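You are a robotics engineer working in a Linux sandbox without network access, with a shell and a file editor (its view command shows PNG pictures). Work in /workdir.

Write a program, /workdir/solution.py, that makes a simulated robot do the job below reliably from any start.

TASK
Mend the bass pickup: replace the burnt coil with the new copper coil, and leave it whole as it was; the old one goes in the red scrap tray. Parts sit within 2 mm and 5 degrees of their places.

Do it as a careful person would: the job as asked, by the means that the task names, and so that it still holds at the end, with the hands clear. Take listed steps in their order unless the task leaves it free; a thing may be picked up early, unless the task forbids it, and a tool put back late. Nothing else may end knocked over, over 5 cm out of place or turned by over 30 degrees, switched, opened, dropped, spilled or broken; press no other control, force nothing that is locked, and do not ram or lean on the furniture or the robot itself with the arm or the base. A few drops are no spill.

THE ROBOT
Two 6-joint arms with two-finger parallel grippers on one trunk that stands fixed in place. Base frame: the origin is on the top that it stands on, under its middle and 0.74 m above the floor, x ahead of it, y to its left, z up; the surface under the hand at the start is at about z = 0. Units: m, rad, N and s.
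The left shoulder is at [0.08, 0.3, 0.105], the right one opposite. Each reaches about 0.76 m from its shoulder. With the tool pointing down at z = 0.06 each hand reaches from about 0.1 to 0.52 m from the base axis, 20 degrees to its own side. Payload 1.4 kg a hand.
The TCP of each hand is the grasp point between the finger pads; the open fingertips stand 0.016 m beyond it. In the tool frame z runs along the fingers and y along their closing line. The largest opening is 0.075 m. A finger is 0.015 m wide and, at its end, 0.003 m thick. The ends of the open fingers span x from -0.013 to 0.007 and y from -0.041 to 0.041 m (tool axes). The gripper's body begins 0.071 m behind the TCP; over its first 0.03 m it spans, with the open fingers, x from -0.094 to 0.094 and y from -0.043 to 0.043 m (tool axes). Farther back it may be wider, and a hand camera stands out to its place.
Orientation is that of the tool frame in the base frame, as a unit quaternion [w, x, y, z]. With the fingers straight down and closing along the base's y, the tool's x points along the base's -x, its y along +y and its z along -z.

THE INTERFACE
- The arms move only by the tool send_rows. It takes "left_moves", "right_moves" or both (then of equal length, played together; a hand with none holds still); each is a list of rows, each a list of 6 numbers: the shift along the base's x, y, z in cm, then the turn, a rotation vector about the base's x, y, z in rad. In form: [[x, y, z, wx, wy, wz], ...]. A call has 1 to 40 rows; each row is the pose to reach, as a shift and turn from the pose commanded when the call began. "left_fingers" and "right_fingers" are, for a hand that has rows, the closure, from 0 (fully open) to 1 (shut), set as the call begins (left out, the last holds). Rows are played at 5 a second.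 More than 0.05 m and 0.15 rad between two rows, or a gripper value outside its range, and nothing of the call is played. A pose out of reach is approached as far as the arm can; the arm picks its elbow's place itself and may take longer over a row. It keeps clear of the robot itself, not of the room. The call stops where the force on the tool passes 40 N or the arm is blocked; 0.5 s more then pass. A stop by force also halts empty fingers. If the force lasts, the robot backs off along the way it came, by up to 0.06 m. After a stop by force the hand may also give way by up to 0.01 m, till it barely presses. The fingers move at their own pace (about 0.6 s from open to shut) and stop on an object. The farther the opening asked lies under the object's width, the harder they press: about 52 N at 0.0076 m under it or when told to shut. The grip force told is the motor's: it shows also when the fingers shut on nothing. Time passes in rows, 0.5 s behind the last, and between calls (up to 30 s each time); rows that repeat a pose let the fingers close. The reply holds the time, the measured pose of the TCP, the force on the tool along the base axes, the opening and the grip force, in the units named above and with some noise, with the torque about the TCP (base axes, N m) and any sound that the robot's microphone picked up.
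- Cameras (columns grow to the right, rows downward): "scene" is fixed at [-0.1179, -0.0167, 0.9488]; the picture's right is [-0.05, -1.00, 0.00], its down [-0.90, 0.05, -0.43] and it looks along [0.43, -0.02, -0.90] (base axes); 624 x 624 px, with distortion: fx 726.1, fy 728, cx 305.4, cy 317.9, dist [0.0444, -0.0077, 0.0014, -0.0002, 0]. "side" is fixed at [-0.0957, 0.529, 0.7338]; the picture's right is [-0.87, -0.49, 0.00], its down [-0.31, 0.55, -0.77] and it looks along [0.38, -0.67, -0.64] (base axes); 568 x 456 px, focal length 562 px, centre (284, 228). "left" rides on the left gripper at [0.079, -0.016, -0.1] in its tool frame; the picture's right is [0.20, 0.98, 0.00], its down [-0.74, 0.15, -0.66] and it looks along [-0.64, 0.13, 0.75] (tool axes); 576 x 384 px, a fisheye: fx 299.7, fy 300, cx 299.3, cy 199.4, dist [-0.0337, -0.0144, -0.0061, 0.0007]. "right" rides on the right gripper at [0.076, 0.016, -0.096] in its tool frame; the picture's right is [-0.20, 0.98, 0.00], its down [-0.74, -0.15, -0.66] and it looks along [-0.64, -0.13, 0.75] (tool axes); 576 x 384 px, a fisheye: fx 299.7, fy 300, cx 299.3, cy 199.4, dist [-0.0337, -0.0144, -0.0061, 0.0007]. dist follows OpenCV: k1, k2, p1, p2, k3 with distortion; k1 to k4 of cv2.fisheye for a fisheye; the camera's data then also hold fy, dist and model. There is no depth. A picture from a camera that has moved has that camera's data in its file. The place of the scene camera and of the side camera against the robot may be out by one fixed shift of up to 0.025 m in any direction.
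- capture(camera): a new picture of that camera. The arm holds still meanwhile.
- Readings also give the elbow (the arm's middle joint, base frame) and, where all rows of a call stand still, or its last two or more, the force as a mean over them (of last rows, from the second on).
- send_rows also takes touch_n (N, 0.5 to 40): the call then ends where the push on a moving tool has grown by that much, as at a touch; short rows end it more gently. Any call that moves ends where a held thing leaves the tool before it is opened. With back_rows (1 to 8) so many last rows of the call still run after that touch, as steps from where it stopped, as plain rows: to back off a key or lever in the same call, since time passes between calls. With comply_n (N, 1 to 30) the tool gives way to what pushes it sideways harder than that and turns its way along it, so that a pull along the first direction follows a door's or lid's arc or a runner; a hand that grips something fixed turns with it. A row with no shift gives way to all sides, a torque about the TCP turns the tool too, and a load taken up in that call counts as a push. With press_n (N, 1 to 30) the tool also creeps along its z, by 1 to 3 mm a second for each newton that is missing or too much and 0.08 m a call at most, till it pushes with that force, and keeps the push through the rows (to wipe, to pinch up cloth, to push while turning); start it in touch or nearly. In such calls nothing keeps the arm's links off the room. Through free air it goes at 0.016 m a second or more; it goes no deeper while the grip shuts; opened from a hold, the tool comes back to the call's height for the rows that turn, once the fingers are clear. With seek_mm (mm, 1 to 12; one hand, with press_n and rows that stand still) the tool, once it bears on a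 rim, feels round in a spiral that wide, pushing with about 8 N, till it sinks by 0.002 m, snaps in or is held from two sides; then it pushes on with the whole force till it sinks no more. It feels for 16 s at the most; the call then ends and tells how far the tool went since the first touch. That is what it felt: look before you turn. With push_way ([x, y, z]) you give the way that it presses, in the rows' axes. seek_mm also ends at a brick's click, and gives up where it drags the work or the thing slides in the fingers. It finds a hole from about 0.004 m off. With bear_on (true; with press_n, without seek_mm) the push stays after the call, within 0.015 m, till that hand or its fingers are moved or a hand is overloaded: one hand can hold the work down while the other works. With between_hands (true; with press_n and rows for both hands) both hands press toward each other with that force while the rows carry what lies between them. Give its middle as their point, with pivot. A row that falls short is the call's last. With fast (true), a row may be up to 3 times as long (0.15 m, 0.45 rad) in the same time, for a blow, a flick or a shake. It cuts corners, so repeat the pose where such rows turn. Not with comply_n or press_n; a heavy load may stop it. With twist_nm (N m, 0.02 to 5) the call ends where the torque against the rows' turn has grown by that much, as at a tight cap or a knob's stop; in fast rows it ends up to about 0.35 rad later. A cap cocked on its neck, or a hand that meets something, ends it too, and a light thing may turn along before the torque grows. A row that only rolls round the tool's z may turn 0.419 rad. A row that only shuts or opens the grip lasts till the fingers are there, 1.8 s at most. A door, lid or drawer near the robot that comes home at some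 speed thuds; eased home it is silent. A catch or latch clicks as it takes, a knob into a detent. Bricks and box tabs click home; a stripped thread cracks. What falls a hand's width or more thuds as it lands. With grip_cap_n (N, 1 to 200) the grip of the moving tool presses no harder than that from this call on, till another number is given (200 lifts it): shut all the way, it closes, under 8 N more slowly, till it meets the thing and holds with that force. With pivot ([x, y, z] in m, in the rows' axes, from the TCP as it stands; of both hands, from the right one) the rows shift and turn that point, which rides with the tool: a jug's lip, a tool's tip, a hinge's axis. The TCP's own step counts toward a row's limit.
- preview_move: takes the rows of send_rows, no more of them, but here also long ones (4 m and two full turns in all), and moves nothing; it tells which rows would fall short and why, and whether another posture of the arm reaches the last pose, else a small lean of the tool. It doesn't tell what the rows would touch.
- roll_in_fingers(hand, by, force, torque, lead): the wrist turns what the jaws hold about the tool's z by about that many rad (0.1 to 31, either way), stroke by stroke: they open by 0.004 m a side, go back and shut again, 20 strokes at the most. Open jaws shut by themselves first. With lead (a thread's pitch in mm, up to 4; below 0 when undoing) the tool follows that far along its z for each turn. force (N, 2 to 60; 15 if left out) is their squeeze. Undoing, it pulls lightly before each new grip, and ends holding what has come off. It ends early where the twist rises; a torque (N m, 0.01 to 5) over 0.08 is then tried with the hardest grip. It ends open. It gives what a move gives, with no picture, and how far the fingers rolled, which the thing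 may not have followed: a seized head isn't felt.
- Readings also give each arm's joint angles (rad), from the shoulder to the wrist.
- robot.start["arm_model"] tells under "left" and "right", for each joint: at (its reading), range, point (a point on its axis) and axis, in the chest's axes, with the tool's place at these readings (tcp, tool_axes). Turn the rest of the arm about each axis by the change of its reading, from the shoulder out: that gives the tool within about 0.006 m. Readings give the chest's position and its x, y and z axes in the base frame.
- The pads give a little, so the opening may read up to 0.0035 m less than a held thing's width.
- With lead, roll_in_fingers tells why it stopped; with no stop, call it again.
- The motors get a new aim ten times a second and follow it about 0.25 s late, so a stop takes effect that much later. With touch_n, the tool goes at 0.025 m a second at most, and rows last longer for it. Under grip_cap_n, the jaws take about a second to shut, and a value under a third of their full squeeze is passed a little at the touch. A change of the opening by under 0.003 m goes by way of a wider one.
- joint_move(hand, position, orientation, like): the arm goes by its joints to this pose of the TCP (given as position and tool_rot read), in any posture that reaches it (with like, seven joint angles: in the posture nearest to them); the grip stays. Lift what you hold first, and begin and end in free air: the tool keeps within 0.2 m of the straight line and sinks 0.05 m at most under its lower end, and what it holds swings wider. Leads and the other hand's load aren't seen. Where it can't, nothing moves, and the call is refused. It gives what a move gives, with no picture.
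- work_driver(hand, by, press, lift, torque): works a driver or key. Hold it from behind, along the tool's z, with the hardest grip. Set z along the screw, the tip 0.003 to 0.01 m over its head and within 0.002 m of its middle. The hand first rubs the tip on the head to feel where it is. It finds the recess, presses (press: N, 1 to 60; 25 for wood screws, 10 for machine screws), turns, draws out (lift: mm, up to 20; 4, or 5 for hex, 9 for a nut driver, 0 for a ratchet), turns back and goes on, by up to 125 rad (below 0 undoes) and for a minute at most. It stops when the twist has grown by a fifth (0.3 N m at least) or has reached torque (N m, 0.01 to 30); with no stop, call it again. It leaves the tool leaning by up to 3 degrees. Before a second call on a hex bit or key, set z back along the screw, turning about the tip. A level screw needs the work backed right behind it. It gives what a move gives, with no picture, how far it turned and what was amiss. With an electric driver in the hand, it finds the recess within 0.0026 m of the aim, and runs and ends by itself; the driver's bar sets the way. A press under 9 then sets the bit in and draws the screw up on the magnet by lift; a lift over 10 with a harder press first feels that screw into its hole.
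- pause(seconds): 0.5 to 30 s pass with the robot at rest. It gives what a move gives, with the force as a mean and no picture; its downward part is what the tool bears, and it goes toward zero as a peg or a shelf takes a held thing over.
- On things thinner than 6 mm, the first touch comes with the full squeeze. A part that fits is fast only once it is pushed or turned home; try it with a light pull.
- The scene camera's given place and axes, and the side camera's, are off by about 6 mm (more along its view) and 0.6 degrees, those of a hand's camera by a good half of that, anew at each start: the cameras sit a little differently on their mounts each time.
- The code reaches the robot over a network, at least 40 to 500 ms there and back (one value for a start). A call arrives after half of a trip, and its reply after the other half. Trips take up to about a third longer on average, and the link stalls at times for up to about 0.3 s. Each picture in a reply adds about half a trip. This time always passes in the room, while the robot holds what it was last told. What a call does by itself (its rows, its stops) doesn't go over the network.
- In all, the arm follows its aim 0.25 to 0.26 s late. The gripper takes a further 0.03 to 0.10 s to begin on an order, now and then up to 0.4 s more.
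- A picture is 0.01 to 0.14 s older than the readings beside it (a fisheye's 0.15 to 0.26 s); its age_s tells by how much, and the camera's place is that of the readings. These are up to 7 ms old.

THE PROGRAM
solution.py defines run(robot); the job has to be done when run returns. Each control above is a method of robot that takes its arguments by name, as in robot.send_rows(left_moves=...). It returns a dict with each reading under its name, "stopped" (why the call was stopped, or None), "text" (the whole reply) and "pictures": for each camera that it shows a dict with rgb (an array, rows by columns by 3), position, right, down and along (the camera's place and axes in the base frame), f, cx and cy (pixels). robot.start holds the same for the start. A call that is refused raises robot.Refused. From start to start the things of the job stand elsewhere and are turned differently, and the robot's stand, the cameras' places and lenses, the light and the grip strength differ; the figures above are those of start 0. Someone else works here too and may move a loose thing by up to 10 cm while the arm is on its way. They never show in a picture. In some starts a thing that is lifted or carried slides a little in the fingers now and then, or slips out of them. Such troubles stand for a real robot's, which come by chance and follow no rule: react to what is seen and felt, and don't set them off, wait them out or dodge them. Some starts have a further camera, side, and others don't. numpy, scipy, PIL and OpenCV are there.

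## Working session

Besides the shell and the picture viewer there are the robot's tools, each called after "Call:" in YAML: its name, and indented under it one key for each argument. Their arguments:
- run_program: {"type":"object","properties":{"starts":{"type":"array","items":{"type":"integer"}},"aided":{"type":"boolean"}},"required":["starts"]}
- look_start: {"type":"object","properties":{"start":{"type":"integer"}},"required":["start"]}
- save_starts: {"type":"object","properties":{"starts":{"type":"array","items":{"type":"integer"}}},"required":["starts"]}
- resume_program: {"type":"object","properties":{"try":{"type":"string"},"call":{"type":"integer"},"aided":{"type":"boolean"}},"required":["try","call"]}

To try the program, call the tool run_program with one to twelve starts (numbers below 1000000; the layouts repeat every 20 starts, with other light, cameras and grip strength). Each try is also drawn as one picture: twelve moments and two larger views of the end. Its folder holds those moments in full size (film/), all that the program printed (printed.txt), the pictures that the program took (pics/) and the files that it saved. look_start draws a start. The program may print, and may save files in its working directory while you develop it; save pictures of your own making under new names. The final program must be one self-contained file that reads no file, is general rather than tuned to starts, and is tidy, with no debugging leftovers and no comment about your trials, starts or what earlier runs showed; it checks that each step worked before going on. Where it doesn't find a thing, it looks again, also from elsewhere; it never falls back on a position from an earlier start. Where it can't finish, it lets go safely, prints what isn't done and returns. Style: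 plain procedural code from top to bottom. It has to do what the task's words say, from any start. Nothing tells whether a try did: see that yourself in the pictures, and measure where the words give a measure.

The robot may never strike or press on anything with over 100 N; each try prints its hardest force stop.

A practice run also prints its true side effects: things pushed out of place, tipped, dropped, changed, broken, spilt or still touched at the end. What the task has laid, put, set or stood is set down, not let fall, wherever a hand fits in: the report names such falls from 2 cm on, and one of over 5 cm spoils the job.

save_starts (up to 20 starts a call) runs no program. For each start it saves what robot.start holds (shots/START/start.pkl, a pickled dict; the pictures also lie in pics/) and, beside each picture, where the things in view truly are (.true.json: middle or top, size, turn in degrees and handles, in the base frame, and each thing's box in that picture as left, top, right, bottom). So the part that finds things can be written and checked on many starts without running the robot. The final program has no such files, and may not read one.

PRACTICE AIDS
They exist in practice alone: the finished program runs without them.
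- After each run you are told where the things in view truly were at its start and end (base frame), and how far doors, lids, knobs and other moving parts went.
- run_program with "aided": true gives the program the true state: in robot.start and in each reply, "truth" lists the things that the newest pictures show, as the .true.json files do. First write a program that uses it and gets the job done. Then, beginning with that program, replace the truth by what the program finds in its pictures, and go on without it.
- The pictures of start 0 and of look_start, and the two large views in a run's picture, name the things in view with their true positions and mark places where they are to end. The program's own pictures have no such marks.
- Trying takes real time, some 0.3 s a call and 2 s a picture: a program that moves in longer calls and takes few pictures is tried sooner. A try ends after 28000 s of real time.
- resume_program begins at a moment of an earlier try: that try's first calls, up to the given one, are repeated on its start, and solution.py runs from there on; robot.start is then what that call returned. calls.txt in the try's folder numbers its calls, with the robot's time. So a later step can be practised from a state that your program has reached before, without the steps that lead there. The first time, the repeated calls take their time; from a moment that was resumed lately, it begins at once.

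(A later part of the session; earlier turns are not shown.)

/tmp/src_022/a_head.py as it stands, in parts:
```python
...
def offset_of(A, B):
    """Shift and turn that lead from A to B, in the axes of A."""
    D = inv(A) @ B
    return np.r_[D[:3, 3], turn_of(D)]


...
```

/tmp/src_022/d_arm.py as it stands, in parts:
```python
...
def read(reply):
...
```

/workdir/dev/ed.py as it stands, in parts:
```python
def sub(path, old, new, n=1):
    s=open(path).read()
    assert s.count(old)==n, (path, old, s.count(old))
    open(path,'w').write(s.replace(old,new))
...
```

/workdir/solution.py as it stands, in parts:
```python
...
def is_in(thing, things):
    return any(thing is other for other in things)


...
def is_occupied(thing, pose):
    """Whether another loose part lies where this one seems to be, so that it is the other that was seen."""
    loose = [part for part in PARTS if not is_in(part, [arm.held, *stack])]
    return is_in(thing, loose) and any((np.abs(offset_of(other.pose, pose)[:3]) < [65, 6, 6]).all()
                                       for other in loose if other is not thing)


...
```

```bash
cd /workdir && python3 - <<'EOF'
exec(open('dev/ed.py').read())
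sub(E, """    return is_in(thing, loose) and any((np.abs(offset_of(other.pose, pose)[:3]) < [65, 6, 6]).all()
                                       for other in loose if other is not thing)""",
"""    return is_in(thing, loose) and any((np.abs(offset_of(other.pose, pose)[:3]) < [65, 6, max(6, other.height - 3)]).all()
                                       for other in loose if other is not thing)""")
EOF
python3 dev/build.py dev/trace.py && python3 -c "import ast;ast.parse(open('solution.py').read())" && cat src/a_head.py src/b_shapes.py src/d_arm.py
```

```text
"""Mend the bass pickup.

The right hand lifts the cover, the white coil and the steel screen off the pole pins and
parks them, lays the burnt coil in the scrap tray, and stacks the copper coil, the screen,
the white coil and the cover back on the pins. Things are located by fitting their outlines
to the pictures, and every grasp and fit is steered and checked with the hand camera.

Lengths are in mm, angles in rad, poses are 4 x 4 matrices. A part's frame has its origin
under its middle, x along the row of holes (to a coil's round end) and z up.
"""
from types import SimpleNamespace

import cv2
import numpy as np
from scipy.ndimage import map_coordinates
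from scipy.optimize import least_squares
from scipy.spatial import ConvexHull
from scipy.spatial.transform import Rotation

DEG = np.pi / 180
inv = np.linalg.inv
norm = np.linalg.norm


# ---------------------------------------------------------------- poses

def frame(shift=(0, 0, 0), turn=(0, 0, 0)):
    T = np.eye(4)
    T[:3, :3] = cv2.Rodrigues(np.array(turn, float))[0]
    T[:3, 3] = shift
    return T


def level(x, y, z, heading):
    return frame((x, y, z), (0, 0, heading))


def turn_of(T):
    return Rotation.from_matrix(T[:3, :3]).as_rotvec()


def heading_of(T):
    return np.arctan2(T[1, 0], T[0, 0])


def tilt_of(T):
    return np.arccos(np.clip(T[2, 2], -1, 1))


def offset_of(A, B):
    """Shift and turn that lead from A to B, in the axes of A."""
    D = inv(A) @ B
    return np.r_[D[:3, 3], turn_of(D)]


def apply(T, points):
    return np.asarray(points, float) @ T[:3, :3].T + T[:3, 3]


def wrap(angle):
    return (angle + np.pi) % (2 * np.pi) - np.pi


OVER = frame(turn=(np.pi, 0, 0))        # a level frame -> the tool pointing down, and back
END_FOR_END = frame(turn=(0, 0, np.pi))


# ---------------------------------------------------------------- shapes
# An outline is a table of points on level edges, with the columns: place (3), outward
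# direction (3), height of the wall under the edge, whether the wall's foot counts where the
# wall is seen (a silhouette), and the step in colour from outside to inside (3, 0 if unknown).

HOLES = np.array([-28.5, -9.5, 9.5, 28.5])
SEAT = 25.0                             # top of the base plate
PIN_TOP = 52.0
TRAY_FLOOR = 4.0
BLOCK = (84.55, 34.75, 20.9)            # half length, half width, height


def edge_rows(places, outward, wall, silhouette, step):
    outward = np.broadcast_to(outward, places.shape)
    return np.hstack([places, outward, np.tile([wall, silhouette, *step], (len(places), 1))])


def straight(a, b, z, outward, spacing, wall=0, silhouette=0, step=(0, 0, 0)):
    n = max(2, int(norm(np.subtract(b, a)) / spacing))
    places = np.linspace([*a, z], [*b, z], n + 2)[1:-1]
    return edge_rows(places, [*outward, 0], wall, silhouette, step)


def curve(x, y, z, radius, first, last, n, wall=0):
    angles = np.linspace(first, last, 2 * n + 1)[1::2] * DEG
    outward = np.column_stack([np.cos(angles), np.sin(angles), 0 * angles])
    return edge_rows([x, y, z] + radius * outward, outward, wall, 0, (0, 0, 0))


def long_sides(x0, x1, half, z, spacing, **kind):
    return [straight((x0, s * half), (x1, s * half), z, (0, s), spacing, **kind) for s in (1, -1)]


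def short_sides(x0, x1, half, z, spacing, **kind):
    return [straight((x, -half), (x, half), z, (s, 0), spacing, **kind) for x, s in ((x0, -1), (x1, 1))]


def hole_rims(radius, z):
    return [curve(x, 0, z, radius, 0, 360, 18) for x in HOLES]


def box_points(x0, x1, half, z0, z1):
    return np.array([(x, y, z) for x in np.linspace(x0, x1, 7) for y in (-half, half) for z in (z0, z1)])


def coil_outline(half, height, corner, hole):
    a, b = corner - 43, half - corner
    return np.vstack(long_sides(a, 43 - half, half, height, 3, wall=height) + hole_rims(hole, height) + [
        curve(43 - half, 0, height, half, -90, 90, 22, height),
        straight((-43, -b), (-43, b), height, (-1, 0), 1.2, height),
        curve(a, b, height, corner, 90, 180, 6, height),
        curve(a, -b, height, corner, 180, 270, 6, height)])


def cover_outline():
    a, b, z = 46.4, 13.18, 27.5
    return np.vstack(long_sides(-a, a, b, z, 3, wall=z) + short_sides(-a, a, b, z, 1.5, wall=z)
                     + short_sides(-a, a, b, z, 1.5, wall=z, silhouette=1) + hole_rims(3.3, z))


def hollow_outline():
    """The cover upside down shows the edge from its rim to its dark inside."""
    a, b, z, inward = 44.6, 11.4, 27.5, (-0.45, -0.5, -0.7)
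    return np.vstack(long_sides(-a, a, b, z, 2, step=inward) + short_sides(-a, a, b, z, 1, step=inward)
                     + short_sides(-46.4, 46.4, b, z, 2, wall=z, silhouette=1))


def screen_outline():
    sheet = dict(wall=1, silhouette=1)
    holes = np.vstack(hole_rims(3.33, 1))
    holes[:, 3:6] *= -1
    holes[:, 6:8] = 0.8, 1
    return np.vstack([holes] + short_sides(-42.95, 42.95, 10.85, 1, 1, **sheet)
                     + long_sides(-43, -36, 10.85, 1, 1.1, **sheet) + long_sides(36, 43, 10.85, 1, 1.1, **sheet)
                     + long_sides(-34, 34, 9.6, 7, 3, step=(-0.58, -0.58, -0.58)) + long_sides(-34, 34, 10.85, 7, 6))


def holder_outline():
    a, b, z = BLOCK
    wood = dict(wall=z - 1.15, silhouette=1, step=(0.9, 0.2, -0.4))
    plate = dict(wall=3, silhouette=1, step=(-0.8, -0.55, -0.2))
    brass = dict(wall=2, silhouette=1, step=(0.7, 0.7, 0.1))
    rows = long_sides(-a, a, b, z, 3.5, **wood) + short_sides(-a, a, b, z, 2, **wood)
    rows += long_sides(-55.5, 55.5, 13.5, SEAT, 3, **plate) + short_sides(-55.5, 55.5, 13.5, SEAT, 0.6, **plate)
    for s in (1, -1):
        rows.append(straight((s * 51.1, -8.5), (s * 51.1, 8.5), 28.55, (-s, 0), 0.8, **brass))
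    rows = np.vstack(rows)
    return rows[(np.abs(np.abs(rows[:, 0]) - 55.5) > 0.1) | (np.abs(rows[:, 1]) > 9.8)]


def tray_outline():
    a, b, z, corner = 58.3, 33.4, 25.5, 11.3
    rows = long_sides(-a, a, b + corner, z, 4) + short_sides(-a - corner, a + corner, b, z, 3)
    rows += [curve(a * x, b * y, z, corner, first, first + 90, 8)
             for x, y, first in ((1, 1, 0), (-1, 1, 90), (-1, -1, 180), (1, -1, 270))]
    return np.vstack(rows)


def form(outline, length, width, height, face, bite=0, keyed=False, toppled=False, sideways=False):
    """A thing in one attitude.

    face is the height of the plane that shows best from above, bite how far the fingertips reach
    below the top, and keyed whether its two ends differ.
    """
    return dict(outline=outline, length=length, width=width, height=height, face=face, bite=bite, keyed=keyed,
                toppled=toppled, sideways=sideways, body=box_points(-length / 2, length / 2, width / 2, 0, height))


def on_side(length, width, height, rounding):
    """A part that lies on its side, with its ends rounded off."""
    a, b = length / 2, width / 2
    flank = (2 * rounding - a, a - 2 * rounding, b, height, 2)
    rows = long_sides(*flank, wall=height) + long_sides(*flank, wall=height, silhouette=1)
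    rows += short_sides(rounding / 9 - a, a - rounding / 9, b, height - rounding, 1, wall=height - 2 * rounding, silhouette=1)
    return form(np.vstack(rows), length, width, height, height, 0.4 * height, toppled=True, sideways=True)


def screen_on_side():
    """The screen on its side shows little but its upper rim."""
    rows = long_sides(-35, 35, 3.5, 21.7, 2) + short_sides(-35, 35, 3.5, 21.7, 0.6)
    return form(np.vstack(rows), 86, 7, 21.7, 21.7, 8.7, toppled=True, sideways=True)


def pickup_part(name, seat, *attitudes):
    """seat is the height of its foot on the pins; the first attitude is the upright one."""
    return SimpleNamespace(name=name, seat=seat, attitudes=attitudes, **attitudes[0])


def set_attitude(part, attitude):
    vars(part).update(attitude)


HOLDER = SimpleNamespace(name="holder", **form(holder_outline(), 2 * BLOCK[0], 2 * BLOCK[1], BLOCK[2], BLOCK[2]))
TRAY = SimpleNamespace(name="scrap tray", **form(tray_outline(), 140, 90, 26, 26))
COIL = form(coil_outline(10.7, 11, 6, 3.45), 86, 21, 11, 11, 7.7, True), on_side(86, 11, 21, 4.5)
BURNT = pickup_part("burnt coil", SEAT, *COIL)
COPPER = pickup_part("copper coil", SEAT, *COIL)
SCREEN = pickup_part("steel screen", SEAT + 11, form(screen_outline(), 86, 21.7, 7, 1, 4.7), screen_on_side())
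WHITE = pickup_part("white coil", SEAT + 12, form(coil_outline(9.1, 13, 4, 3.45), 86, 18, 13, 13, 5, True),
                    on_side(86, 13, 18, 4))
COVER = pickup_part("cover", SEAT, form(cover_outline(), 92.8, 26.4, 27.5, 27.5, 16), on_side(92.8, 27.5, 26.4, 0),
                    form(hollow_outline(), 92.8, 26.4, 27.5, 27.5, 11, toppled=True))
PINS = [box_points(x - 3, x + 3, 3, SEAT, PIN_TOP) for x in HOLES]
HOLDER_BODIES = [HOLDER.body, box_points(-72, 72, 13.5, 0, SEAT), *PINS]
TRAY_BODIES = [box_points(-70, 70, 45, 0, TRAY_FLOOR)] + [
    wall * side for wall in (box_points(66, 70, 45, 0, 26), box_points(-70, 70, 2, 0, 26) + [0, 43, 0])
    for side in ([1, 1, 1], [-1, -1, 1])]

# Corners of a finger as the hand camera sees it: tool x, y beyond half the opening, tool z.
FINGER = np.array([[7.13, 24.53, -53.13], [7.22, 7.5, -12.46], [6.87, 2.71, 15.66], [4.49, 0.36, 17.69],
                   [-8.8, -0.4, 9.92], [-53.09, 2.44, -39.92]])
FINGERTIP = 16.0


def finger_points(side, gap, spacing=1.5):
    """Points along one finger's silhouette, each with the direction of its edge."""
    corners = (FINGER + [0, gap / 2, 0]) * [1, side, 1]
    places, ways = [], []
    for a, b in zip(corners, corners[1:]):
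        n = max(3, int(norm(b - a) / spacing))
        places.append(a + np.linspace(0.14, 0.86, n)[:, None] * (b - a))
        ways.append(np.tile(side * (b - a) / norm(b - a), (n, 1)))
    return np.vstack(places), np.vstack(ways)


def finger_bodies(gap):
    base = [[7, 0, -60], [7, 28, -62], [-30, 0, -60]]
    lower = np.vstack([FINGER[1:5], [[7, 0, -12], [-25, 0, -12]]])
    upper = np.vstack([FINGER[[0, 1, 5]], base, [[7, 0, -12], [-25, 0, -12]]])
    return [(corners + [0, gap / 2, 0]) * [1, side, 1] for corners in (lower, upper) for side in (1, -1)]


def hand_points(gap):
    """Points on the underside of the fingers and of the gripper's body."""
    points = [(x, side * (gap / 2 + y), z) for z, thick in ((16, 3), (2, 5), (-12, 7.5), (-33, 16), (-53, 25))
              for x in np.linspace(0.8 * z - 22, 7, 6) for y in (0, thick) for side in (1, -1)]
    return np.array(points + [(x, y, z) for x in np.linspace(-94, 94, 20) for y in (-43, 0, 43) for z in (-71, -86, -101)])



# ---------------------------------------------------------------- the arm
# Friction makes each joint stop short of its command by its "play", so commands lead by that much.

JOINTS = [0, 1, 3, 4, 5, 6]             # the readings list one more joint, which never turns
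GRIP_FORCE = 20
arm = SimpleNamespace()


def kinematics(joints):
    """Pose of the tool at these joint angles, and its Jacobian."""
    T, lines = frame(arm.chest), []
    for axis, point, angle in zip(arm.axes, arm.points, joints - arm.zero):
        lines.append((T[:3, :3] @ axis, apply(T, point)))
        T = T @ frame(point, axis * angle) @ frame(-point)
    T = T @ arm.tcp
    axes, points = np.array(lines).transpose(1, 0, 2)
    return T, np.hstack([np.cross(axes, T[:3, 3] - points), axes]).T


def step_between(A, B):
    """Shift and turn from A to B in the base's axes."""
    return np.r_[B[:3, 3] - A[:3, 3], turn_of(B @ inv(A))]


def solve(pose, joints):
    for _ in range(30):
        T, jacobian = kinematics(joints)
        change = np.linalg.lstsq(jacobian, step_between(T, pose), rcond=None)[0]
        joints = joints + change / max(1, np.abs(change).max() / 0.3)
        if np.abs(change).max() < 1e-5:
            break
    return joints


def tool_at(joints):
    """Where the tool truly is at these readings."""
    return kinematics(joints + arm.offsets)[0]


def swing_to(place):
    """The direction from the arm's base to a place."""
    return np.arctan2(place[1] - arm.points[0, 1], place[0] - arm.points[0, 0])


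def joints_for(pose):
    """Readings at which the tool truly is at a pose that points downward."""
    swing = swing_to(pose[:2, 3])
    return solve(pose, np.array([swing, 0.2, 1.6, 1.35, np.pi / 2, wrap(swing + np.pi - heading_of(pose))])) - arm.offsets


def reachable(pose, margin=0):
    joints = joints_for(pose)
    return (norm(step_between(tool_at(joints), pose)) < 0.1
            and (joints > arm.limits[:, 0] + margin).all() and (joints < arm.limits[:, 1] - margin).all())


def read(reply):
    w, x, y, z = reply["right_tool_rot"]
    pose = frame(np.array(reply["right_position"]) * 1000, Rotation.from_quat([x, y, z, w]).as_rotvec())
    arm.joints = solve(pose, np.array(reply["right_joint angles"])[JOINTS])
    arm.tool = tool_at(arm.joints)
    arm.gap = reply["right_finger_gap"] * 1000
    arm.fell_short = any("out of reach" in key for key in reply)
    arm.stopped = reply["stopped"] or arm.fell_short


def start_arm(robot):
    model = robot.start["arm_model"]["right"]
    arm.robot = robot
    arm.chest = np.array(robot.start["chest position"]) * 1000
    arm.zero = np.array(model["at"])[JOINTS]
    arm.axes = np.array(model["axis"])[JOINTS]
    arm.axes /= norm(arm.axes, axis=1)[:, None]
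    arm.points = np.array(model["point"])[JOINTS] * 1000
    arm.limits = np.array(model["range"])[JOINTS] + [0.04, -0.04]
    arm.tcp = frame(np.array(model["tcp"]) * 1000, Rotation.from_matrix(np.array(model["tool_axes"]).T).as_rotvec())
    arm.offsets = np.zeros(6)
    arm.play = np.array([7, 19, 18, 12, 12, 16]) / 1000
    arm.doubt = np.full(6, 0.5)
    read(robot.start)
    arm.command = arm.joints.copy()


def rows_for(start, path):
    """The rows that lead from one joint command through others, with turns that run on past half a circle."""
    start, rows, last = kinematics(start)[0], [], np.zeros(3)
    for joints in path:
        step = step_between(start, kinematics(joints)[0])
        turn = step[3:]
        last = turn * (1 - 2 * np.pi / norm(turn)) if norm(turn - last) > np.pi else turn
        rows.append([*(step[:3] / 10).tolist(), *last.tolist()])
    return rows


def send(commands, **options):
    """Play a list of joint commands, in steps that a row can take."""
    steps = [arm.command]
    for joints in commands:
        size = step_between(kinematics(steps[-1])[0], kinematics(joints)[0])
        count = int(max(norm(size[:3]) / 42, norm(size[3:]) / 0.135)) + 1
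        steps.extend(np.linspace(steps[-1], joints, count + 1)[1:])
    for first in range(0, len(steps) - 1, 40):
        read(arm.robot.send_rows(right_moves=rows_for(steps[first], steps[first + 1:first + 41]), **options))
        if arm.stopped:
            arm.command, arm.doubt = arm.joints.copy(), np.ones(6)
            return
    arm.command = steps[-1].copy()


def follow(path, learn=True, **options):
    """Lead the joints along a list of joint angles; in free air, learn their play from the result."""
    commands, reached, side, run = [], arm.joints, np.zeros(6), np.zeros(6)
    for joints in path:
        moving = np.abs(joints - reached) > 0.0012
        way = np.where(moving, np.sign(joints - reached), side)
        run = np.where(way == side, run, 0) + np.abs(joints - reached) * moving
        reached, side = np.where(moving, joints, reached), way
        commands.append(joints + side * arm.play)
    send(commands, **options)
    if learn and not arm.stopped:
        clear = run > 0.012
        surprise = np.clip(arm.command - arm.joints - side * arm.play, -0.025, 0.025) * clear
        arm.command -= arm.doubt * surprise
        arm.play = np.clip(arm.play + 0.1 * (1 - arm.doubt) * side * surprise, 0.003, 0.035)
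        arm.doubt = np.where(clear, np.maximum(0.15, arm.doubt / (1 + arm.doubt)), arm.doubt)


def path_through(poses, pace=20):
    """Joint angles that lead the tool through these poses, about pace mm apart."""
    path = [arm.joints]
    for pose in poses:
        start, end = path[-1], joints_for(pose)
        count = int(max(norm(pose[:3, 3] - tool_at(start)[:3, 3]) / pace, np.abs(end - start).max() / 0.12)) + 1
        path.extend(np.linspace(start, end, count + 1)[1:])
    return [np.clip(joints, *arm.limits.T) for joints in path[1:]]


def glide(goal, pace=10, **options):
    """A short, straight move."""
    path = path_through([goal], pace)
    follow(path + path[-1:], **options)


def sway(poses):
    """Go through poses and come to rest at the last while rocking the joints, which undoes their friction.

    The joints rock against each other, so the tool hardly moves and gives way easily.
    """
    path = [joints_for(pose) for pose in poses] + [joints_for(poses[-1])] * 6
    excess = np.r_[np.full(len(poses), 0.004), np.linspace(0.003, -0.006, 6)]
    rocked = [joints + (-1) ** k * np.array([1, 1, -1, 1, 1, 1]) * (arm.play + extra)
              for k, (joints, extra) in enumerate(zip(path, excess))]
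    send([*np.repeat(rocked, 2, axis=0), path[-1]])


def settle(goal, tolerance):
    """Bring the tool to a pose nearby in free air, to within tolerance at the ends of a part."""
    for _ in range(3):
        miss = offset_of(goal, arm.tool)
        if norm([*miss[:2], 0.7 * miss[2], 30 * miss[5]]) < tolerance:
            return
        sway([goal])
        if not arm.stopped:
            arm.command, arm.doubt = arm.joints.copy(), np.full(6, 0.15)


def set_fingers(opening):
    send([arm.command] * 2, right_fingers=float(np.clip(1 - opening / 75, 0, 1)), grip_cap_n=GRIP_FORCE)
```

Call:
run_program:
  starts: [68,69,70,73,75,76,77,78,79,56,57,59]
  aided: true

```text
start 68: the program ran to its end; ended at 517 s after 242 calls; force stops 0; side effects: none; picture: runs/026_start68/film.png
truly, at the start (base frame, m): copper coil middle [0.411, -0.236, 0.006], turned 97.0 degrees; white taped coil middle [0.319, -0.215, 0.044], turned -90.0 degrees; blue pickup cover middle [0.319, -0.215, 0.039], turned -90.0 degrees; scrap top [0.334, -0.375, 0.004], turned 0.0 degrees; amplifier chassis middle [0.334, 0.4, 0.063], turned -90.0 degrees; red scrap tray middle [0.334, -0.375, 0.013], turned 0.0 degrees; valve shield middle [0.429, 0.175, 0.03], turned -90.0 degrees; green pilot jewel middle [0.369, 0.175, 0.009], turned -90.0 degrees; valve shield middle [0.489, 0.175, 0.03], turned -90.0 degrees; pointer knob middle [0.309, 0.175, 0.008], turned -100.0 degrees; valve shield middle [0.429, 0.119, 0.03], turned -90.0 degrees; pickup leaflet middle [0.597, -0.178, 0.133], turned -96.0 degrees; pointer knob middle [0.249, 0.175, 0.008], turned -70.0 degrees; pointer knob middle [0.309, 0.119, 0.008], turned -145.0 degrees; amplifier leaflet middle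 [0.633, 0.4, 0.133], turned -90.0 degrees; valve shield middle [0.429, 0.063, 0.03], turned -90.0 degrees
truly, at the end (base frame, m): copper coil middle [0.319, -0.215, 0.03], turned -90.0 degrees; white taped coil middle [0.319, -0.215, 0.044], turned -90.0 degrees; blue pickup cover middle [0.319, -0.215, 0.039], turned -90.0 degrees; burnt coil middle [0.331, -0.377, 0.01], turned 180.0 degrees; scrap top [0.334, -0.375, 0.004], turned 0.0 degrees; amplifier chassis middle [0.334, 0.4, 0.063], turned -90.0 degrees; valve shield middle [0.429, 0.175, 0.03], turned -90.0 degrees; red scrap tray middle [0.334, -0.375, 0.013], turned 0.0 degrees; green pilot jewel middle [0.369, 0.175, 0.009], turned -90.0 degrees; valve shield middle [0.489, 0.175, 0.03], turned -90.0 degrees; pointer knob middle [0.309, 0.175, 0.008], turned -100.0 degrees; valve shield middle [0.429, 0.119, 0.03], turned -90.0 degrees; pickup leaflet middle [0.597, -0.178, 0.133], turned -96.0 degrees; pointer knob middle [0.249, 0.175, 0.008], turned -70.0 degrees; pointer knob middle [0.309, 0.119, 0.008], turned -145.0 degrees; amplifier leaflet middle [0.633, 0.4, 0.133], turned -90.0 degrees
The pickup is mended and the burnt coil is in the scrap tray.

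start 69: the program ran to its end; ended at 382 s after 194 calls; force stops 0; side effects: none; picture: runs/026_start69/film.png
truly, at the start (base frame, m): copper coil middle [0.15, 0.074, 0.006], turned -14.0 degrees; blue pickup cover middle [0.269, -0.115, 0.039], turned -90.0 degrees; scrap top [0.284, -0.275, 0.004], turned 0.0 degrees; valve shield middle [0.379, 0.275, 0.03], turned -90.0 degrees; valve shield middle [0.439, 0.275, 0.03], turned -90.0 degrees; valve shield middle [0.379, 0.219, 0.03], turned -90.0 degrees; green pilot jewel middle [0.319, 0.275, 0.009], turned -90.0 degrees; valve shield middle [0.379, 0.163, 0.03], turned -90.0 degrees; red scrap tray middle [0.284, -0.275, 0.013], turned 0.0 degrees; pointer knob middle [0.259, 0.275, 0.008], turned -100.0 degrees; red fuse cap middle [0.319, 0.163, 0.01], turned -90.0 degrees; pointer knob middle [0.259, 0.219, 0.008], turned -145.0 degrees; red patch plug middle [0.31, -0.422, 0.007], turned -90.0 degrees; pointer knob middle [0.259, 0.163, 0.008], turned -60.0 degrees; pointer knob middle [0.199, 0.275, 0.008], turned -70.0 degrees; red patch plug middle [0.31, -0.464, 0.007], turned -90.0 degrees
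truly, at the end (base frame, m): copper coil middle [0.269, -0.115, 0.03], turned -90.0 degrees; blue pickup cover middle [0.269, -0.115, 0.039], turned -90.0 degrees; burnt coil middle [0.282, -0.277, 0.01], turned 180.0 degrees; scrap top [0.284, -0.275, 0.004], turned 0.0 degrees; valve shield middle [0.379, 0.275, 0.03], turned -90.0 degrees; valve shield middle [0.439, 0.275, 0.03], turned -90.0 degrees; valve shield middle [0.379, 0.219, 0.03], turned -90.0 degrees; green pilot jewel middle [0.319, 0.275, 0.009], turned -90.0 degrees; valve shield middle [0.379, 0.163, 0.03], turned -90.0 degrees; pointer knob middle [0.259, 0.275, 0.008], turned -100.0 degrees; red fuse cap middle [0.319, 0.163, 0.01], turned -90.0 degrees; red scrap tray middle [0.284, -0.275, 0.013], turned 0.0 degrees; pointer knob middle [0.259, 0.219, 0.008], turned -145.0 degrees; red patch plug middle [0.31, -0.422, 0.007], turned -90.0 degrees; pointer knob middle [0.259, 0.163, 0.008], turned -60.0 degrees; pointer knob middle [0.199, 0.275, 0.008], turned -70.0 degrees
The pickup is mended and the burnt coil is in the scrap tray.

start 70: the program ran to its end; ended at 480 s after 217 calls; force stops 0; side effects: none; picture: runs/026_start70/film.png
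truly, at the start (base frame, m): copper coil middle [0.158, -0.023, 0.006], turned -109.0 degrees; white taped coil middle [0.269, -0.115, 0.044], turned -90.0 degrees; blue pickup cover middle [0.269, -0.115, 0.039], turned -90.0 degrees; scrap top [0.284, -0.275, 0.004], turned 0.0 degrees; valve shield middle [0.379, 0.275, 0.03], turned -90.0 degrees; valve shield middle [0.439, 0.275, 0.03], turned -90.0 degrees; valve shield middle [0.379, 0.219, 0.03], turned -90.0 degrees; green pilot jewel middle [0.319, 0.275, 0.009], turned -90.0 degrees; valve shield middle [0.379, 0.163, 0.03], turned -90.0 degrees; red scrap tray middle [0.284, -0.275, 0.013], turned 0.0 degrees; pointer knob middle [0.259, 0.275, 0.008], turned -100.0 degrees; red fuse cap middle [0.319, 0.163, 0.01], turned -90.0 degrees; pointer knob middle [0.259, 0.219, 0.008], turned -145.0 degrees; red patch plug middle [0.31, -0.422, 0.007], turned -90.0 degrees; pointer knob middle [0.259, 0.163, 0.008], turned -60.0 degrees; pointer knob middle [0.199, 0.275, 0.008], turned -70.0 degrees
truly, at the end (base frame, m): copper coil middle [0.269, -0.115, 0.031], turned -90.0 degrees; white taped coil middle [0.269, -0.115, 0.044], turned -90.0 degrees; blue pickup cover middle [0.269, -0.115, 0.039], turned -90.0 degrees; burnt coil middle [0.282, -0.276, 0.01], turned 180.0 degrees; scrap top [0.284, -0.275, 0.004], turned 0.0 degrees; valve shield middle [0.379, 0.275, 0.03], turned -90.0 degrees; valve shield middle [0.439, 0.275, 0.03], turned -90.0 degrees; valve shield middle [0.379, 0.219, 0.03], turned -90.0 degrees; green pilot jewel middle [0.319, 0.275, 0.009], turned -90.0 degrees; valve shield middle [0.379, 0.163, 0.03], turned -90.0 degrees; pointer knob middle [0.259, 0.275,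 0.008], turned -100.0 degrees; red scrap tray middle [0.284, -0.275, 0.013], turned 0.0 degrees; red fuse cap middle [0.319, 0.163, 0.01], turned -90.0 degrees; pointer knob middle [0.259, 0.219, 0.008], turned -145.0 degrees; red patch plug middle [0.31, -0.422, 0.007], turned -90.0 degrees; pointer knob middle [0.259, 0.163, 0.008], turned -60.0 degrees
The pickup is mended and the burnt coil is in the scrap tray.

start 73: the program ran to its end; ended at 430 s after 220 calls; force stops 0; side effects: none; picture: runs/026_start73/film.png
truly, at the start (base frame, m): copper coil middle [0.156, -0.081, 0.006], turned 130.0 degrees; blue pickup cover middle [0.269, -0.115, 0.039], turned -90.0 degrees; scrap top [0.284, -0.275, 0.004], turned 0.0 degrees; valve shield middle [0.379, 0.275, 0.03], turned -90.0 degrees; valve shield middle [0.439, 0.275, 0.03], turned -90.0 degrees; valve shield middle [0.379, 0.219, 0.03], turned -90.0 degrees; green pilot jewel middle [0.319, 0.275, 0.009], turned -90.0 degrees; valve shield middle [0.379, 0.163, 0.03], turned -90.0 degrees; red scrap tray middle [0.284, -0.275, 0.013], turned 0.0 degrees; pointer knob middle [0.259, 0.275, 0.008], turned -100.0 degrees; red fuse cap middle [0.319, 0.163, 0.01], turned -90.0 degrees; pointer knob middle [0.259, 0.219, 0.008], turned -145.0 degrees; red patch plug middle [0.31, -0.422, 0.007], turned -90.0 degrees; pointer knob middle [0.259, 0.163, 0.008], turned -60.0 degrees; pointer knob middle [0.199, 0.275, 0.008], turned -70.0 degrees; red patch plug middle [0.31, -0.464, 0.007], turned -90.0 degrees
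truly, at the end (base frame, m): copper coil middle [0.269, -0.115, 0.031], turned -90.0 degrees; white taped coil middle [0.269, -0.115, 0.044], turned -90.0 degrees; blue pickup cover middle [0.269, -0.115, 0.039], turned -90.0 degrees; burnt coil middle [0.283, -0.276, 0.01], turned 180.0 degrees; scrap top [0.284, -0.275, 0.004], turned 0.0 degrees; valve shield middle [0.379, 0.275, 0.03], turned -90.0 degrees; valve shield middle [0.439, 0.275, 0.03], turned -90.0 degrees; valve shield middle [0.379, 0.219, 0.03], turned -90.0 degrees; green pilot jewel middle [0.319, 0.275, 0.009], turned -90.0 degrees; valve shield middle [0.379, 0.163, 0.03], turned -90.0 degrees; pointer knob middle [0.259, 0.275, 0.008], turned -100.0 degrees; red scrap tray middle [0.284, -0.275, 0.013], turned 0.0 degrees; red fuse cap middle [0.319, 0.163, 0.01], turned -90.0 degrees; pointer knob middle [0.259, 0.219, 0.008], turned -145.0 degrees; red patch plug middle [0.31, -0.422, 0.007], turned -90.0 degrees; pointer knob middle [0.259, 0.163, 0.008], turned -60.0 degrees
The pickup is mended and the burnt coil is in the scrap tray.

start 75: the program ran to its end; ended at 397 s after 211 calls; force stops 0; side effects: none; picture: runs/026_start75/film.png
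truly, at the start (base frame, m): copper coil middle [0.394, -0.101, 0.006], turned -54.0 degrees; white taped coil middle [0.269, -0.115, 0.044], turned -90.0 degrees; blue pickup cover middle [0.269, -0.115, 0.039], turned -90.0 degrees; scrap top [0.284, -0.275, 0.004], turned 0.0 degrees; valve shield middle [0.379, 0.275, 0.03], turned -90.0 degrees; valve shield middle [0.439, 0.275, 0.03], turned -90.0 degrees; valve shield middle [0.379, 0.219, 0.03], turned -90.0 degrees; green pilot jewel middle [0.319, 0.275, 0.009], turned -90.0 degrees; valve shield middle [0.379, 0.163, 0.03], turned -90.0 degrees; red scrap tray middle [0.284, -0.275, 0.013], turned 0.0 degrees; pointer knob middle [0.259, 0.275, 0.008], turned -100.0 degrees; red fuse cap middle [0.319, 0.163, 0.01], turned -90.0 degrees; pointer knob middle [0.259, 0.219, 0.008], turned -145.0 degrees; red patch plug middle [0.31, -0.422, 0.007], turned -90.0 degrees; pointer knob middle [0.259, 0.163, 0.008], turned -60.0 degrees; pointer knob middle [0.199, 0.275, 0.008], turned -70.0 degrees
truly, at the end (base frame, m): copper coil middle [0.269, -0.115, 0.03], turned -90.0 degrees; white taped coil middle [0.269, -0.115, 0.044], turned -90.0 degrees; blue pickup cover middle [0.269, -0.115, 0.039], turned -90.0 degrees; burnt coil middle [0.283, -0.278, 0.01], turned 180.0 degrees; scrap top [0.284, -0.275, 0.004], turned 0.0 degrees; valve shield middle [0.379, 0.275, 0.03], turned -90.0 degrees; valve shield middle [0.439, 0.275, 0.03], turned -90.0 degrees; valve shield middle [0.379, 0.219, 0.03], turned -90.0 degrees; green pilot jewel middle [0.319, 0.275, 0.009], turned -90.0 degrees; valve shield middle [0.379, 0.163, 0.03], turned -90.0 degrees; pointer knob middle [0.259, 0.275, 0.008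], turned -100.0 degrees; red fuse cap middle [0.319, 0.163, 0.01], turned -90.0 degrees; red scrap tray middle [0.284, -0.275, 0.013], turned 0.0 degrees; pointer knob middle [0.259, 0.219, 0.008], turned -145.0 degrees; red patch plug middle [0.31, -0.422, 0.007], turned -90.0 degrees; pointer knob middle [0.259, 0.163, 0.008], turned -60.0 degrees
The pickup is mended and the burnt coil is in the scrap tray.

start 76: the program ran to its end; ended at 392 s after 214 calls; force stops 0; side effects: none; picture: runs/026_start76/film.png
truly, at the start (base frame, m): copper coil middle [0.148, -0.08, 0.006], turned -112.0 degrees; white taped coil middle [0.319, -0.165, 0.044], turned -90.0 degrees; blue pickup cover middle [0.319, -0.165, 0.039], turned -90.0 degrees; scrap top [0.334, -0.325, 0.004], turned 0.0 degrees; red scrap tray middle [0.334, -0.325, 0.013], turned 0.0 degrees; valve shield middle [0.429, 0.225, 0.03], turned -90.0 degrees; green pilot jewel middle [0.369, 0.225, 0.009], turned -90.0 degrees; valve shield middle [0.489, 0.225, 0.03], turned -90.0 degrees; valve shield middle [0.429, 0.169, 0.03], turned -90.0 degrees; pointer knob middle [0.309, 0.225, 0.008], turned -100.0 degrees; amplifier chassis middle [0.334, 0.45, 0.063], turned -90.0 degrees; pointer knob middle [0.309, 0.169, 0.008], turned -145.0 degrees; pointer knob middle [0.249, 0.225, 0.008], turned -70.0 degrees; valve shield middle [0.429, 0.113, 0.03], turned -90.0 degrees; red patch plug middle [0.36, -0.472, 0.007], turned -90.0 degrees; red fuse cap middle [0.369, 0.113, 0.01], turned -90.0 degrees
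truly, at the end (base frame, m): copper coil middle [0.319, -0.165, 0.031], turned -90.0 degrees; white taped coil middle [0.319, -0.165, 0.044], turned -90.0 degrees; blue pickup cover middle [0.319, -0.165, 0.039], turned -90.0 degrees; burnt coil middle [0.332, -0.327, 0.01], turned 179.0 degrees; scrap top [0.334, -0.325, 0.004], turned 0.0 degrees; valve shield middle [0.429, 0.225, 0.03], turned -90.0 degrees; green pilot jewel middle [0.369, 0.225, 0.009], turned -90.0 degrees; red scrap tray middle [0.334, -0.325, 0.013], turned 0.0 degrees; valve shield middle [0.489, 0.225, 0.03], turned -90.0 degrees; valve shield middle [0.429, 0.169, 0.03], turned -90.0 degrees; pointer knob middle [0.309, 0.225, 0.008], turned -100.0 degrees; amplifier chassis middle [0.334, 0.45, 0.063], turned -90.0 degrees; pointer knob middle [0.309, 0.169, 0.008], turned -145.0 degrees; pointer knob middle [0.249, 0.225, 0.008], turned -70.0 degrees; valve shield middle [0.429, 0.113, 0.03], turned -90.0 degrees; red fuse cap middle [0.369, 0.113, 0.01], turned -90.0 degrees
The pickup is mended and the burnt coil is in the scrap tray.

start 77: the program ran to its end; ended at 493 s after 255 calls; force stops 0; side effects: none; picture: runs/026_start77/film.png
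truly, at the start (base frame, m): copper coil middle [0.204, 0.038, 0.006], turned -77.0 degrees; white taped coil middle [0.269, -0.115, 0.044], turned -90.0 degrees; blue pickup cover middle [0.269, -0.115, 0.039], turned -90.0 degrees; scrap top [0.284, -0.275, 0.004], turned 0.0 degrees; valve shield middle [0.379, 0.275, 0.03], turned -90.0 degrees; valve shield middle [0.439, 0.275, 0.03], turned -90.0 degrees; valve shield middle [0.379, 0.219, 0.03], turned -90.0 degrees; green pilot jewel middle [0.319, 0.275, 0.009], turned -90.0 degrees; valve shield middle [0.379, 0.163, 0.03], turned -90.0 degrees; red scrap tray middle [0.284, -0.275, 0.013], turned 0.0 degrees; pointer knob middle [0.259, 0.275, 0.008], turned -100.0 degrees; red fuse cap middle [0.319, 0.163, 0.01], turned -90.0 degrees; pointer knob middle [0.259, 0.219, 0.008], turned -145.0 degrees; red patch plug middle [0.31, -0.422, 0.007], turned -90.0 degrees; pointer knob middle [0.259, 0.163, 0.008], turned -60.0 degrees; pointer knob middle [0.199, 0.275, 0.008], turned -70.0 degrees
truly, at the end (base frame, m): copper coil middle [0.269, -0.115, 0.031], turned -90.0 degrees; white taped coil middle [0.269, -0.115, 0.044], turned -90.0 degrees; blue pickup cover middle [0.269, -0.115, 0.039], turned -90.0 degrees; burnt coil middle [0.283, -0.276, 0.01], turned 180.0 degrees; scrap top [0.284, -0.275, 0.004], turned 0.0 degrees; valve shield middle [0.379, 0.275, 0.03], turned -90.0 degrees; valve shield middle [0.439, 0.275, 0.03], turned -90.0 degrees; valve shield middle [0.379, 0.219, 0.03], turned -90.0 degrees; green pilot jewel middle [0.319, 0.275, 0.009], turned -90.0 degrees; valve shield middle [0.379, 0.163, 0.03], turned -90.0 degrees; pointer knob middle [0.259, 0.275, 0.008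], turned -100.0 degrees; red scrap tray middle [0.284, -0.275, 0.013], turned 0.0 degrees; red fuse cap middle [0.319, 0.163, 0.01], turned -90.0 degrees; pointer knob middle [0.259, 0.219, 0.008], turned -145.0 degrees; red patch plug middle [0.31, -0.422, 0.007], turned -90.0 degrees; pointer knob middle [0.259, 0.163, 0.008], turned -60.0 degrees
The pickup is mended and the burnt coil is in the scrap tray.

start 78: the program ran to its end; ended at 486 s after 243 calls; force stops 0; side effects: none; picture: runs/026_start78/film.png
truly, at the start (base frame, m): copper coil middle [0.127, 0.014, 0.006], turned -128.0 degrees; blue pickup cover middle [0.269, -0.115, 0.039], turned -90.0 degrees; scrap top [0.284, -0.275, 0.004], turned 0.0 degrees; valve shield middle [0.379, 0.275, 0.03], turned -90.0 degrees; valve shield middle [0.439, 0.275, 0.03], turned -90.0 degrees; valve shield middle [0.379, 0.219, 0.03], turned -90.0 degrees; green pilot jewel middle [0.319, 0.275, 0.009], turned -90.0 degrees; valve shield middle [0.379, 0.163, 0.03], turned -90.0 degrees; red scrap tray middle [0.284, -0.275, 0.013], turned 0.0 degrees; pointer knob middle [0.259, 0.275, 0.008], turned -100.0 degrees; red fuse cap middle [0.319, 0.163, 0.01], turned -90.0 degrees; pointer knob middle [0.259, 0.219, 0.008], turned -145.0 degrees; red patch plug middle [0.31, -0.422, 0.007], turned -90.0 degrees; pointer knob middle [0.259, 0.163, 0.008], turned -60.0 degrees; pointer knob middle [0.199, 0.275, 0.008], turned -70.0 degrees; red patch plug middle [0.31, -0.464, 0.007], turned -90.0 degrees
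truly, at the end (base frame, m): copper coil middle [0.269, -0.115, 0.03], turned -90.0 degrees; blue pickup cover middle [0.269, -0.115, 0.039], turned -90.0 degrees; burnt coil middle [0.281, -0.275, 0.01], turned 179.0 degrees; scrap top [0.284, -0.275, 0.004], turned 0.0 degrees; valve shield middle [0.379, 0.275, 0.03], turned -90.0 degrees; valve shield middle [0.439, 0.275, 0.03], turned -90.0 degrees; valve shield middle [0.379, 0.219, 0.03], turned -90.0 degrees; green pilot jewel middle [0.319, 0.275, 0.009], turned -90.0 degrees; valve shield middle [0.379, 0.163, 0.03], turned -90.0 degrees; pointer knob middle [0.259, 0.275, 0.008], turned -100.0 degrees; red fuse cap middle [0.319, 0.163, 0.01], turned -90.0 degrees; pointer knob middle [0.259, 0.219, 0.008], turned -145.0 degrees; red scrap tray middle [0.284, -0.275, 0.013], turned 0.0 degrees; pointer knob middle [0.259, 0.163, 0.008], turned -60.0 degrees; red patch plug middle [0.31, -0.422, 0.007], turned -90.0 degrees; pointer knob middle [0.199, 0.275, 0.008], turned -70.0 degrees
The pickup is mended and the burnt coil is in the scrap tray.

start 79: the program ran to its end; ended at 469 s after 215 calls; force stops 0; side effects: none; picture: runs/026_start79/film.png
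truly, at the start (base frame, m): copper coil middle [0.217, -0.125, 0.006], turned 109.0 degrees; white taped coil middle [0.319, -0.115, 0.044], turned -90.0 degrees; blue pickup cover middle [0.319, -0.115, 0.039], turned -90.0 degrees; scrap top [0.334, -0.275, 0.004], turned 0.0 degrees; valve shield middle [0.429, 0.219, 0.03], turned -90.0 degrees; valve shield middle [0.429, 0.275, 0.03], turned -90.0 degrees; valve shield middle [0.429, 0.163, 0.03], turned -90.0 degrees; red fuse cap middle [0.369, 0.163, 0.01], turned -90.0 degrees; green pilot jewel middle [0.369, 0.275, 0.009], turned -90.0 degrees; red scrap tray middle [0.334, -0.275, 0.013], turned 0.0 degrees; pointer knob middle [0.309, 0.219, 0.008], turned -145.0 degrees; valve shield middle [0.489, 0.275, 0.03], turned -90.0 degrees; pointer knob middle [0.309, 0.275, 0.008], turned -100.0 degrees; pointer knob middle [0.309, 0.163, 0.008], turned -60.0 degrees; red patch plug middle [0.36, -0.422, 0.007], turned -90.0 degrees; pointer knob middle [0.249, 0.219, 0.008], turned -125.0 degrees
truly, at the end (base frame, m): copper coil middle [0.319, -0.115, 0.031], turned -90.0 degrees; white taped coil middle [0.319, -0.115, 0.044], turned -90.0 degrees; blue pickup cover middle [0.319, -0.115, 0.04], turned -90.0 degrees; burnt coil middle [0.329, -0.276, 0.01], turned 180.0 degrees; scrap top [0.334, -0.275, 0.004], turned 0.0 degrees; valve shield middle [0.429, 0.219, 0.03], turned -90.0 degrees; valve shield middle [0.429, 0.275, 0.03], turned -90.0 degrees; valve shield middle [0.429, 0.163, 0.03], turned -90.0 degrees; red fuse cap middle [0.369, 0.163, 0.01], turned -90.0 degrees; green pilot jewel middle [0.369, 0.275, 0.009], turned -90.0 degrees; pointer knob middle [0.309, 0.219, 0.008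], turned -145.0 degrees; valve shield middle [0.489, 0.275, 0.03], turned -90.0 degrees; pointer knob middle [0.309, 0.275, 0.008], turned -100.0 degrees; pointer knob middle [0.309, 0.163, 0.008], turned -60.0 degrees; red scrap tray middle [0.334, -0.275, 0.013], turned 0.0 degrees; pointer knob middle [0.249, 0.219, 0.008], turned -125.0 degrees
The copper coil is not in the fingers.
The pickup is mended and the burnt coil is in the scrap tray.

start 56: the program ran to its end; ended at 399 s after 209 calls; force stops 0; side effects: none; picture: runs/026_start56/film.png
truly, at the start (base frame, m): copper coil middle [0.148, -0.08, 0.006], turned -112.0 degrees; white taped coil middle [0.319, -0.165, 0.044], turned -90.0 degrees; blue pickup cover middle [0.319, -0.165, 0.039], turned -90.0 degrees; scrap top [0.334, -0.325, 0.004], turned 0.0 degrees; red scrap tray middle [0.334, -0.325, 0.013], turned 0.0 degrees; valve shield middle [0.429, 0.225, 0.03], turned -90.0 degrees; green pilot jewel middle [0.369, 0.225, 0.009], turned -90.0 degrees; valve shield middle [0.489, 0.225, 0.03], turned -90.0 degrees; valve shield middle [0.429, 0.169, 0.03], turned -90.0 degrees; pointer knob middle [0.309, 0.225, 0.008], turned -100.0 degrees; amplifier chassis middle [0.334, 0.45, 0.063], turned -90.0 degrees; pointer knob middle [0.309, 0.169, 0.008], turned -145.0 degrees; pointer knob middle [0.249, 0.225, 0.008], turned -70.0 degrees; valve shield middle [0.429, 0.113, 0.03], turned -90.0 degrees; red patch plug middle [0.36, -0.472, 0.007], turned -90.0 degrees; red fuse cap middle [0.369, 0.113, 0.01], turned -90.0 degrees
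truly, at the end (base frame, m): copper coil middle [0.319, -0.165, 0.03], turned -90.0 degrees; white taped coil middle [0.319, -0.165, 0.044], turned -90.0 degrees; blue pickup cover middle [0.319, -0.165, 0.039], turned -90.0 degrees; burnt coil middle [0.333, -0.327, 0.01], turned 180.0 degrees; scrap top [0.334, -0.325, 0.004], turned 0.0 degrees; valve shield middle [0.429, 0.225, 0.03], turned -90.0 degrees; green pilot jewel middle [0.369, 0.225, 0.009], turned -90.0 degrees; red scrap tray middle [0.334, -0.325, 0.013], turned 0.0 degrees; valve shield middle [0.489, 0.225, 0.03], turned -90.0 degrees; valve shield middle [0.429, 0.169, 0.03], turned -90.0 degrees; pointer knob middle [0.309, 0.225, 0.008], turned -100.0 degrees; amplifier chassis middle [0.334, 0.45, 0.063], turned -90.0 degrees; pointer knob middle [0.309, 0.169, 0.008], turned -145.0 degrees; pointer knob middle [0.249, 0.225, 0.008], turned -70.0 degrees; valve shield middle [0.429, 0.113, 0.03], turned -90.0 degrees; red fuse cap middle [0.369, 0.113, 0.01], turned -90.0 degrees
The pickup is mended and the burnt coil is in the scrap tray.

start 57: the program ran to its end; ended at 401 s after 207 calls; force stops 0; side effects: none; picture: runs/026_start57/film.png
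truly, at the start (base frame, m): copper coil middle [0.204, 0.038, 0.006], turned -77.0 degrees; white taped coil middle [0.269, -0.115, 0.044], turned -90.0 degrees; blue pickup cover middle [0.269, -0.115, 0.039], turned -90.0 degrees; scrap top [0.284, -0.275, 0.004], turned 0.0 degrees; valve shield middle [0.379, 0.275, 0.03], turned -90.0 degrees; valve shield middle [0.439, 0.275, 0.03], turned -90.0 degrees; valve shield middle [0.379, 0.219, 0.03], turned -90.0 degrees; green pilot jewel middle [0.319, 0.275, 0.009], turned -90.0 degrees; valve shield middle [0.379, 0.163, 0.03], turned -90.0 degrees; red scrap tray middle [0.284, -0.275, 0.013], turned 0.0 degrees; pointer knob middle [0.259, 0.275, 0.008], turned -100.0 degrees; red fuse cap middle [0.319, 0.163, 0.01], turned -90.0 degrees; pointer knob middle [0.259, 0.219, 0.008], turned -145.0 degrees; red patch plug middle [0.31, -0.422, 0.007], turned -90.0 degrees; pointer knob middle [0.259, 0.163, 0.008], turned -60.0 degrees; pointer knob middle [0.199, 0.275, 0.008], turned -70.0 degrees
truly, at the end (base frame, m): copper coil middle [0.269, -0.115, 0.031], turned -90.0 degrees; white taped coil middle [0.269, -0.115, 0.044], turned -90.0 degrees; blue pickup cover middle [0.269, -0.115, 0.04], turned -90.0 degrees; burnt coil middle [0.281, -0.275, 0.01], turned -180.0 degrees; scrap top [0.284, -0.275, 0.004], turned 0.0 degrees; valve shield middle [0.379, 0.275, 0.03], turned -90.0 degrees; valve shield middle [0.439, 0.275, 0.03], turned -90.0 degrees; valve shield middle [0.379, 0.219, 0.03], turned -90.0 degrees; green pilot jewel middle [0.319, 0.275, 0.009], turned -90.0 degrees; valve shield middle [0.379, 0.163, 0.03], turned -90.0 degrees; pointer knob middle [0.259, 0.275, 0.008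], turned -100.0 degrees; red scrap tray middle [0.284, -0.275, 0.013], turned 0.0 degrees; red fuse cap middle [0.319, 0.163, 0.01], turned -90.0 degrees; pointer knob middle [0.259, 0.219, 0.008], turned -145.0 degrees; red patch plug middle [0.31, -0.422, 0.007], turned -90.0 degrees; pointer knob middle [0.259, 0.163, 0.008], turned -60.0 degrees
The pickup is mended and the burnt coil is in the scrap tray.

start 59: the program ran to its end; ended at 476 s after 214 calls; force stops 0; side effects: none; picture: runs/026_start59/film.png
truly, at the start (base frame, m): copper coil middle [0.217, -0.125, 0.006], turned 109.0 degrees; white taped coil middle [0.319, -0.115, 0.044], turned -90.0 degrees; blue pickup cover middle [0.319, -0.115, 0.039], turned -90.0 degrees; scrap top [0.334, -0.275, 0.004], turned 0.0 degrees; valve shield middle [0.429, 0.219, 0.03], turned -90.0 degrees; valve shield middle [0.429, 0.275, 0.03], turned -90.0 degrees; valve shield middle [0.429, 0.163, 0.03], turned -90.0 degrees; red fuse cap middle [0.369, 0.163, 0.01], turned -90.0 degrees; green pilot jewel middle [0.369, 0.275, 0.009], turned -90.0 degrees; red scrap tray middle [0.334, -0.275, 0.013], turned 0.0 degrees; pointer knob middle [0.309, 0.219, 0.008], turned -145.0 degrees; valve shield middle [0.489, 0.275, 0.03], turned -90.0 degrees; pointer knob middle [0.309, 0.275, 0.008], turned -100.0 degrees; pointer knob middle [0.309, 0.163, 0.008], turned -60.0 degrees; red patch plug middle [0.36, -0.422, 0.007], turned -90.0 degrees; pointer knob middle [0.249, 0.219, 0.008], turned -125.0 degrees
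truly, at the end (base frame, m): copper coil middle [0.319, -0.115, 0.03], turned -90.0 degrees; white taped coil middle [0.319, -0.115, 0.044], turned -90.0 degrees; blue pickup cover middle [0.319, -0.115, 0.039], turned -90.0 degrees; burnt coil middle [0.329, -0.274, 0.01], turned 180.0 degrees; scrap top [0.334, -0.275, 0.004], turned 0.0 degrees; valve shield middle [0.429, 0.219, 0.03], turned -90.0 degrees; valve shield middle [0.429, 0.275, 0.03], turned -90.0 degrees; valve shield middle [0.429, 0.163, 0.03], turned -90.0 degrees; red fuse cap middle [0.369, 0.163, 0.01], turned -90.0 degrees; green pilot jewel middle [0.369, 0.275, 0.009], turned -90.0 degrees; pointer knob middle [0.309, 0.219, 0.008], turned -145.0 degrees; valve shield middle [0.489, 0.275, 0.03], turned -90.0 degrees; pointer knob middle [0.309, 0.275, 0.008], turned -100.0 degrees; pointer knob middle [0.309, 0.163, 0.008], turned -60.0 degrees; red scrap tray middle [0.334, -0.275, 0.013], turned 0.0 degrees; pointer knob middle [0.249, 0.219, 0.008], turned -125.0 degrees
The pickup is mended and the burnt coil is in the scrap tray.
```

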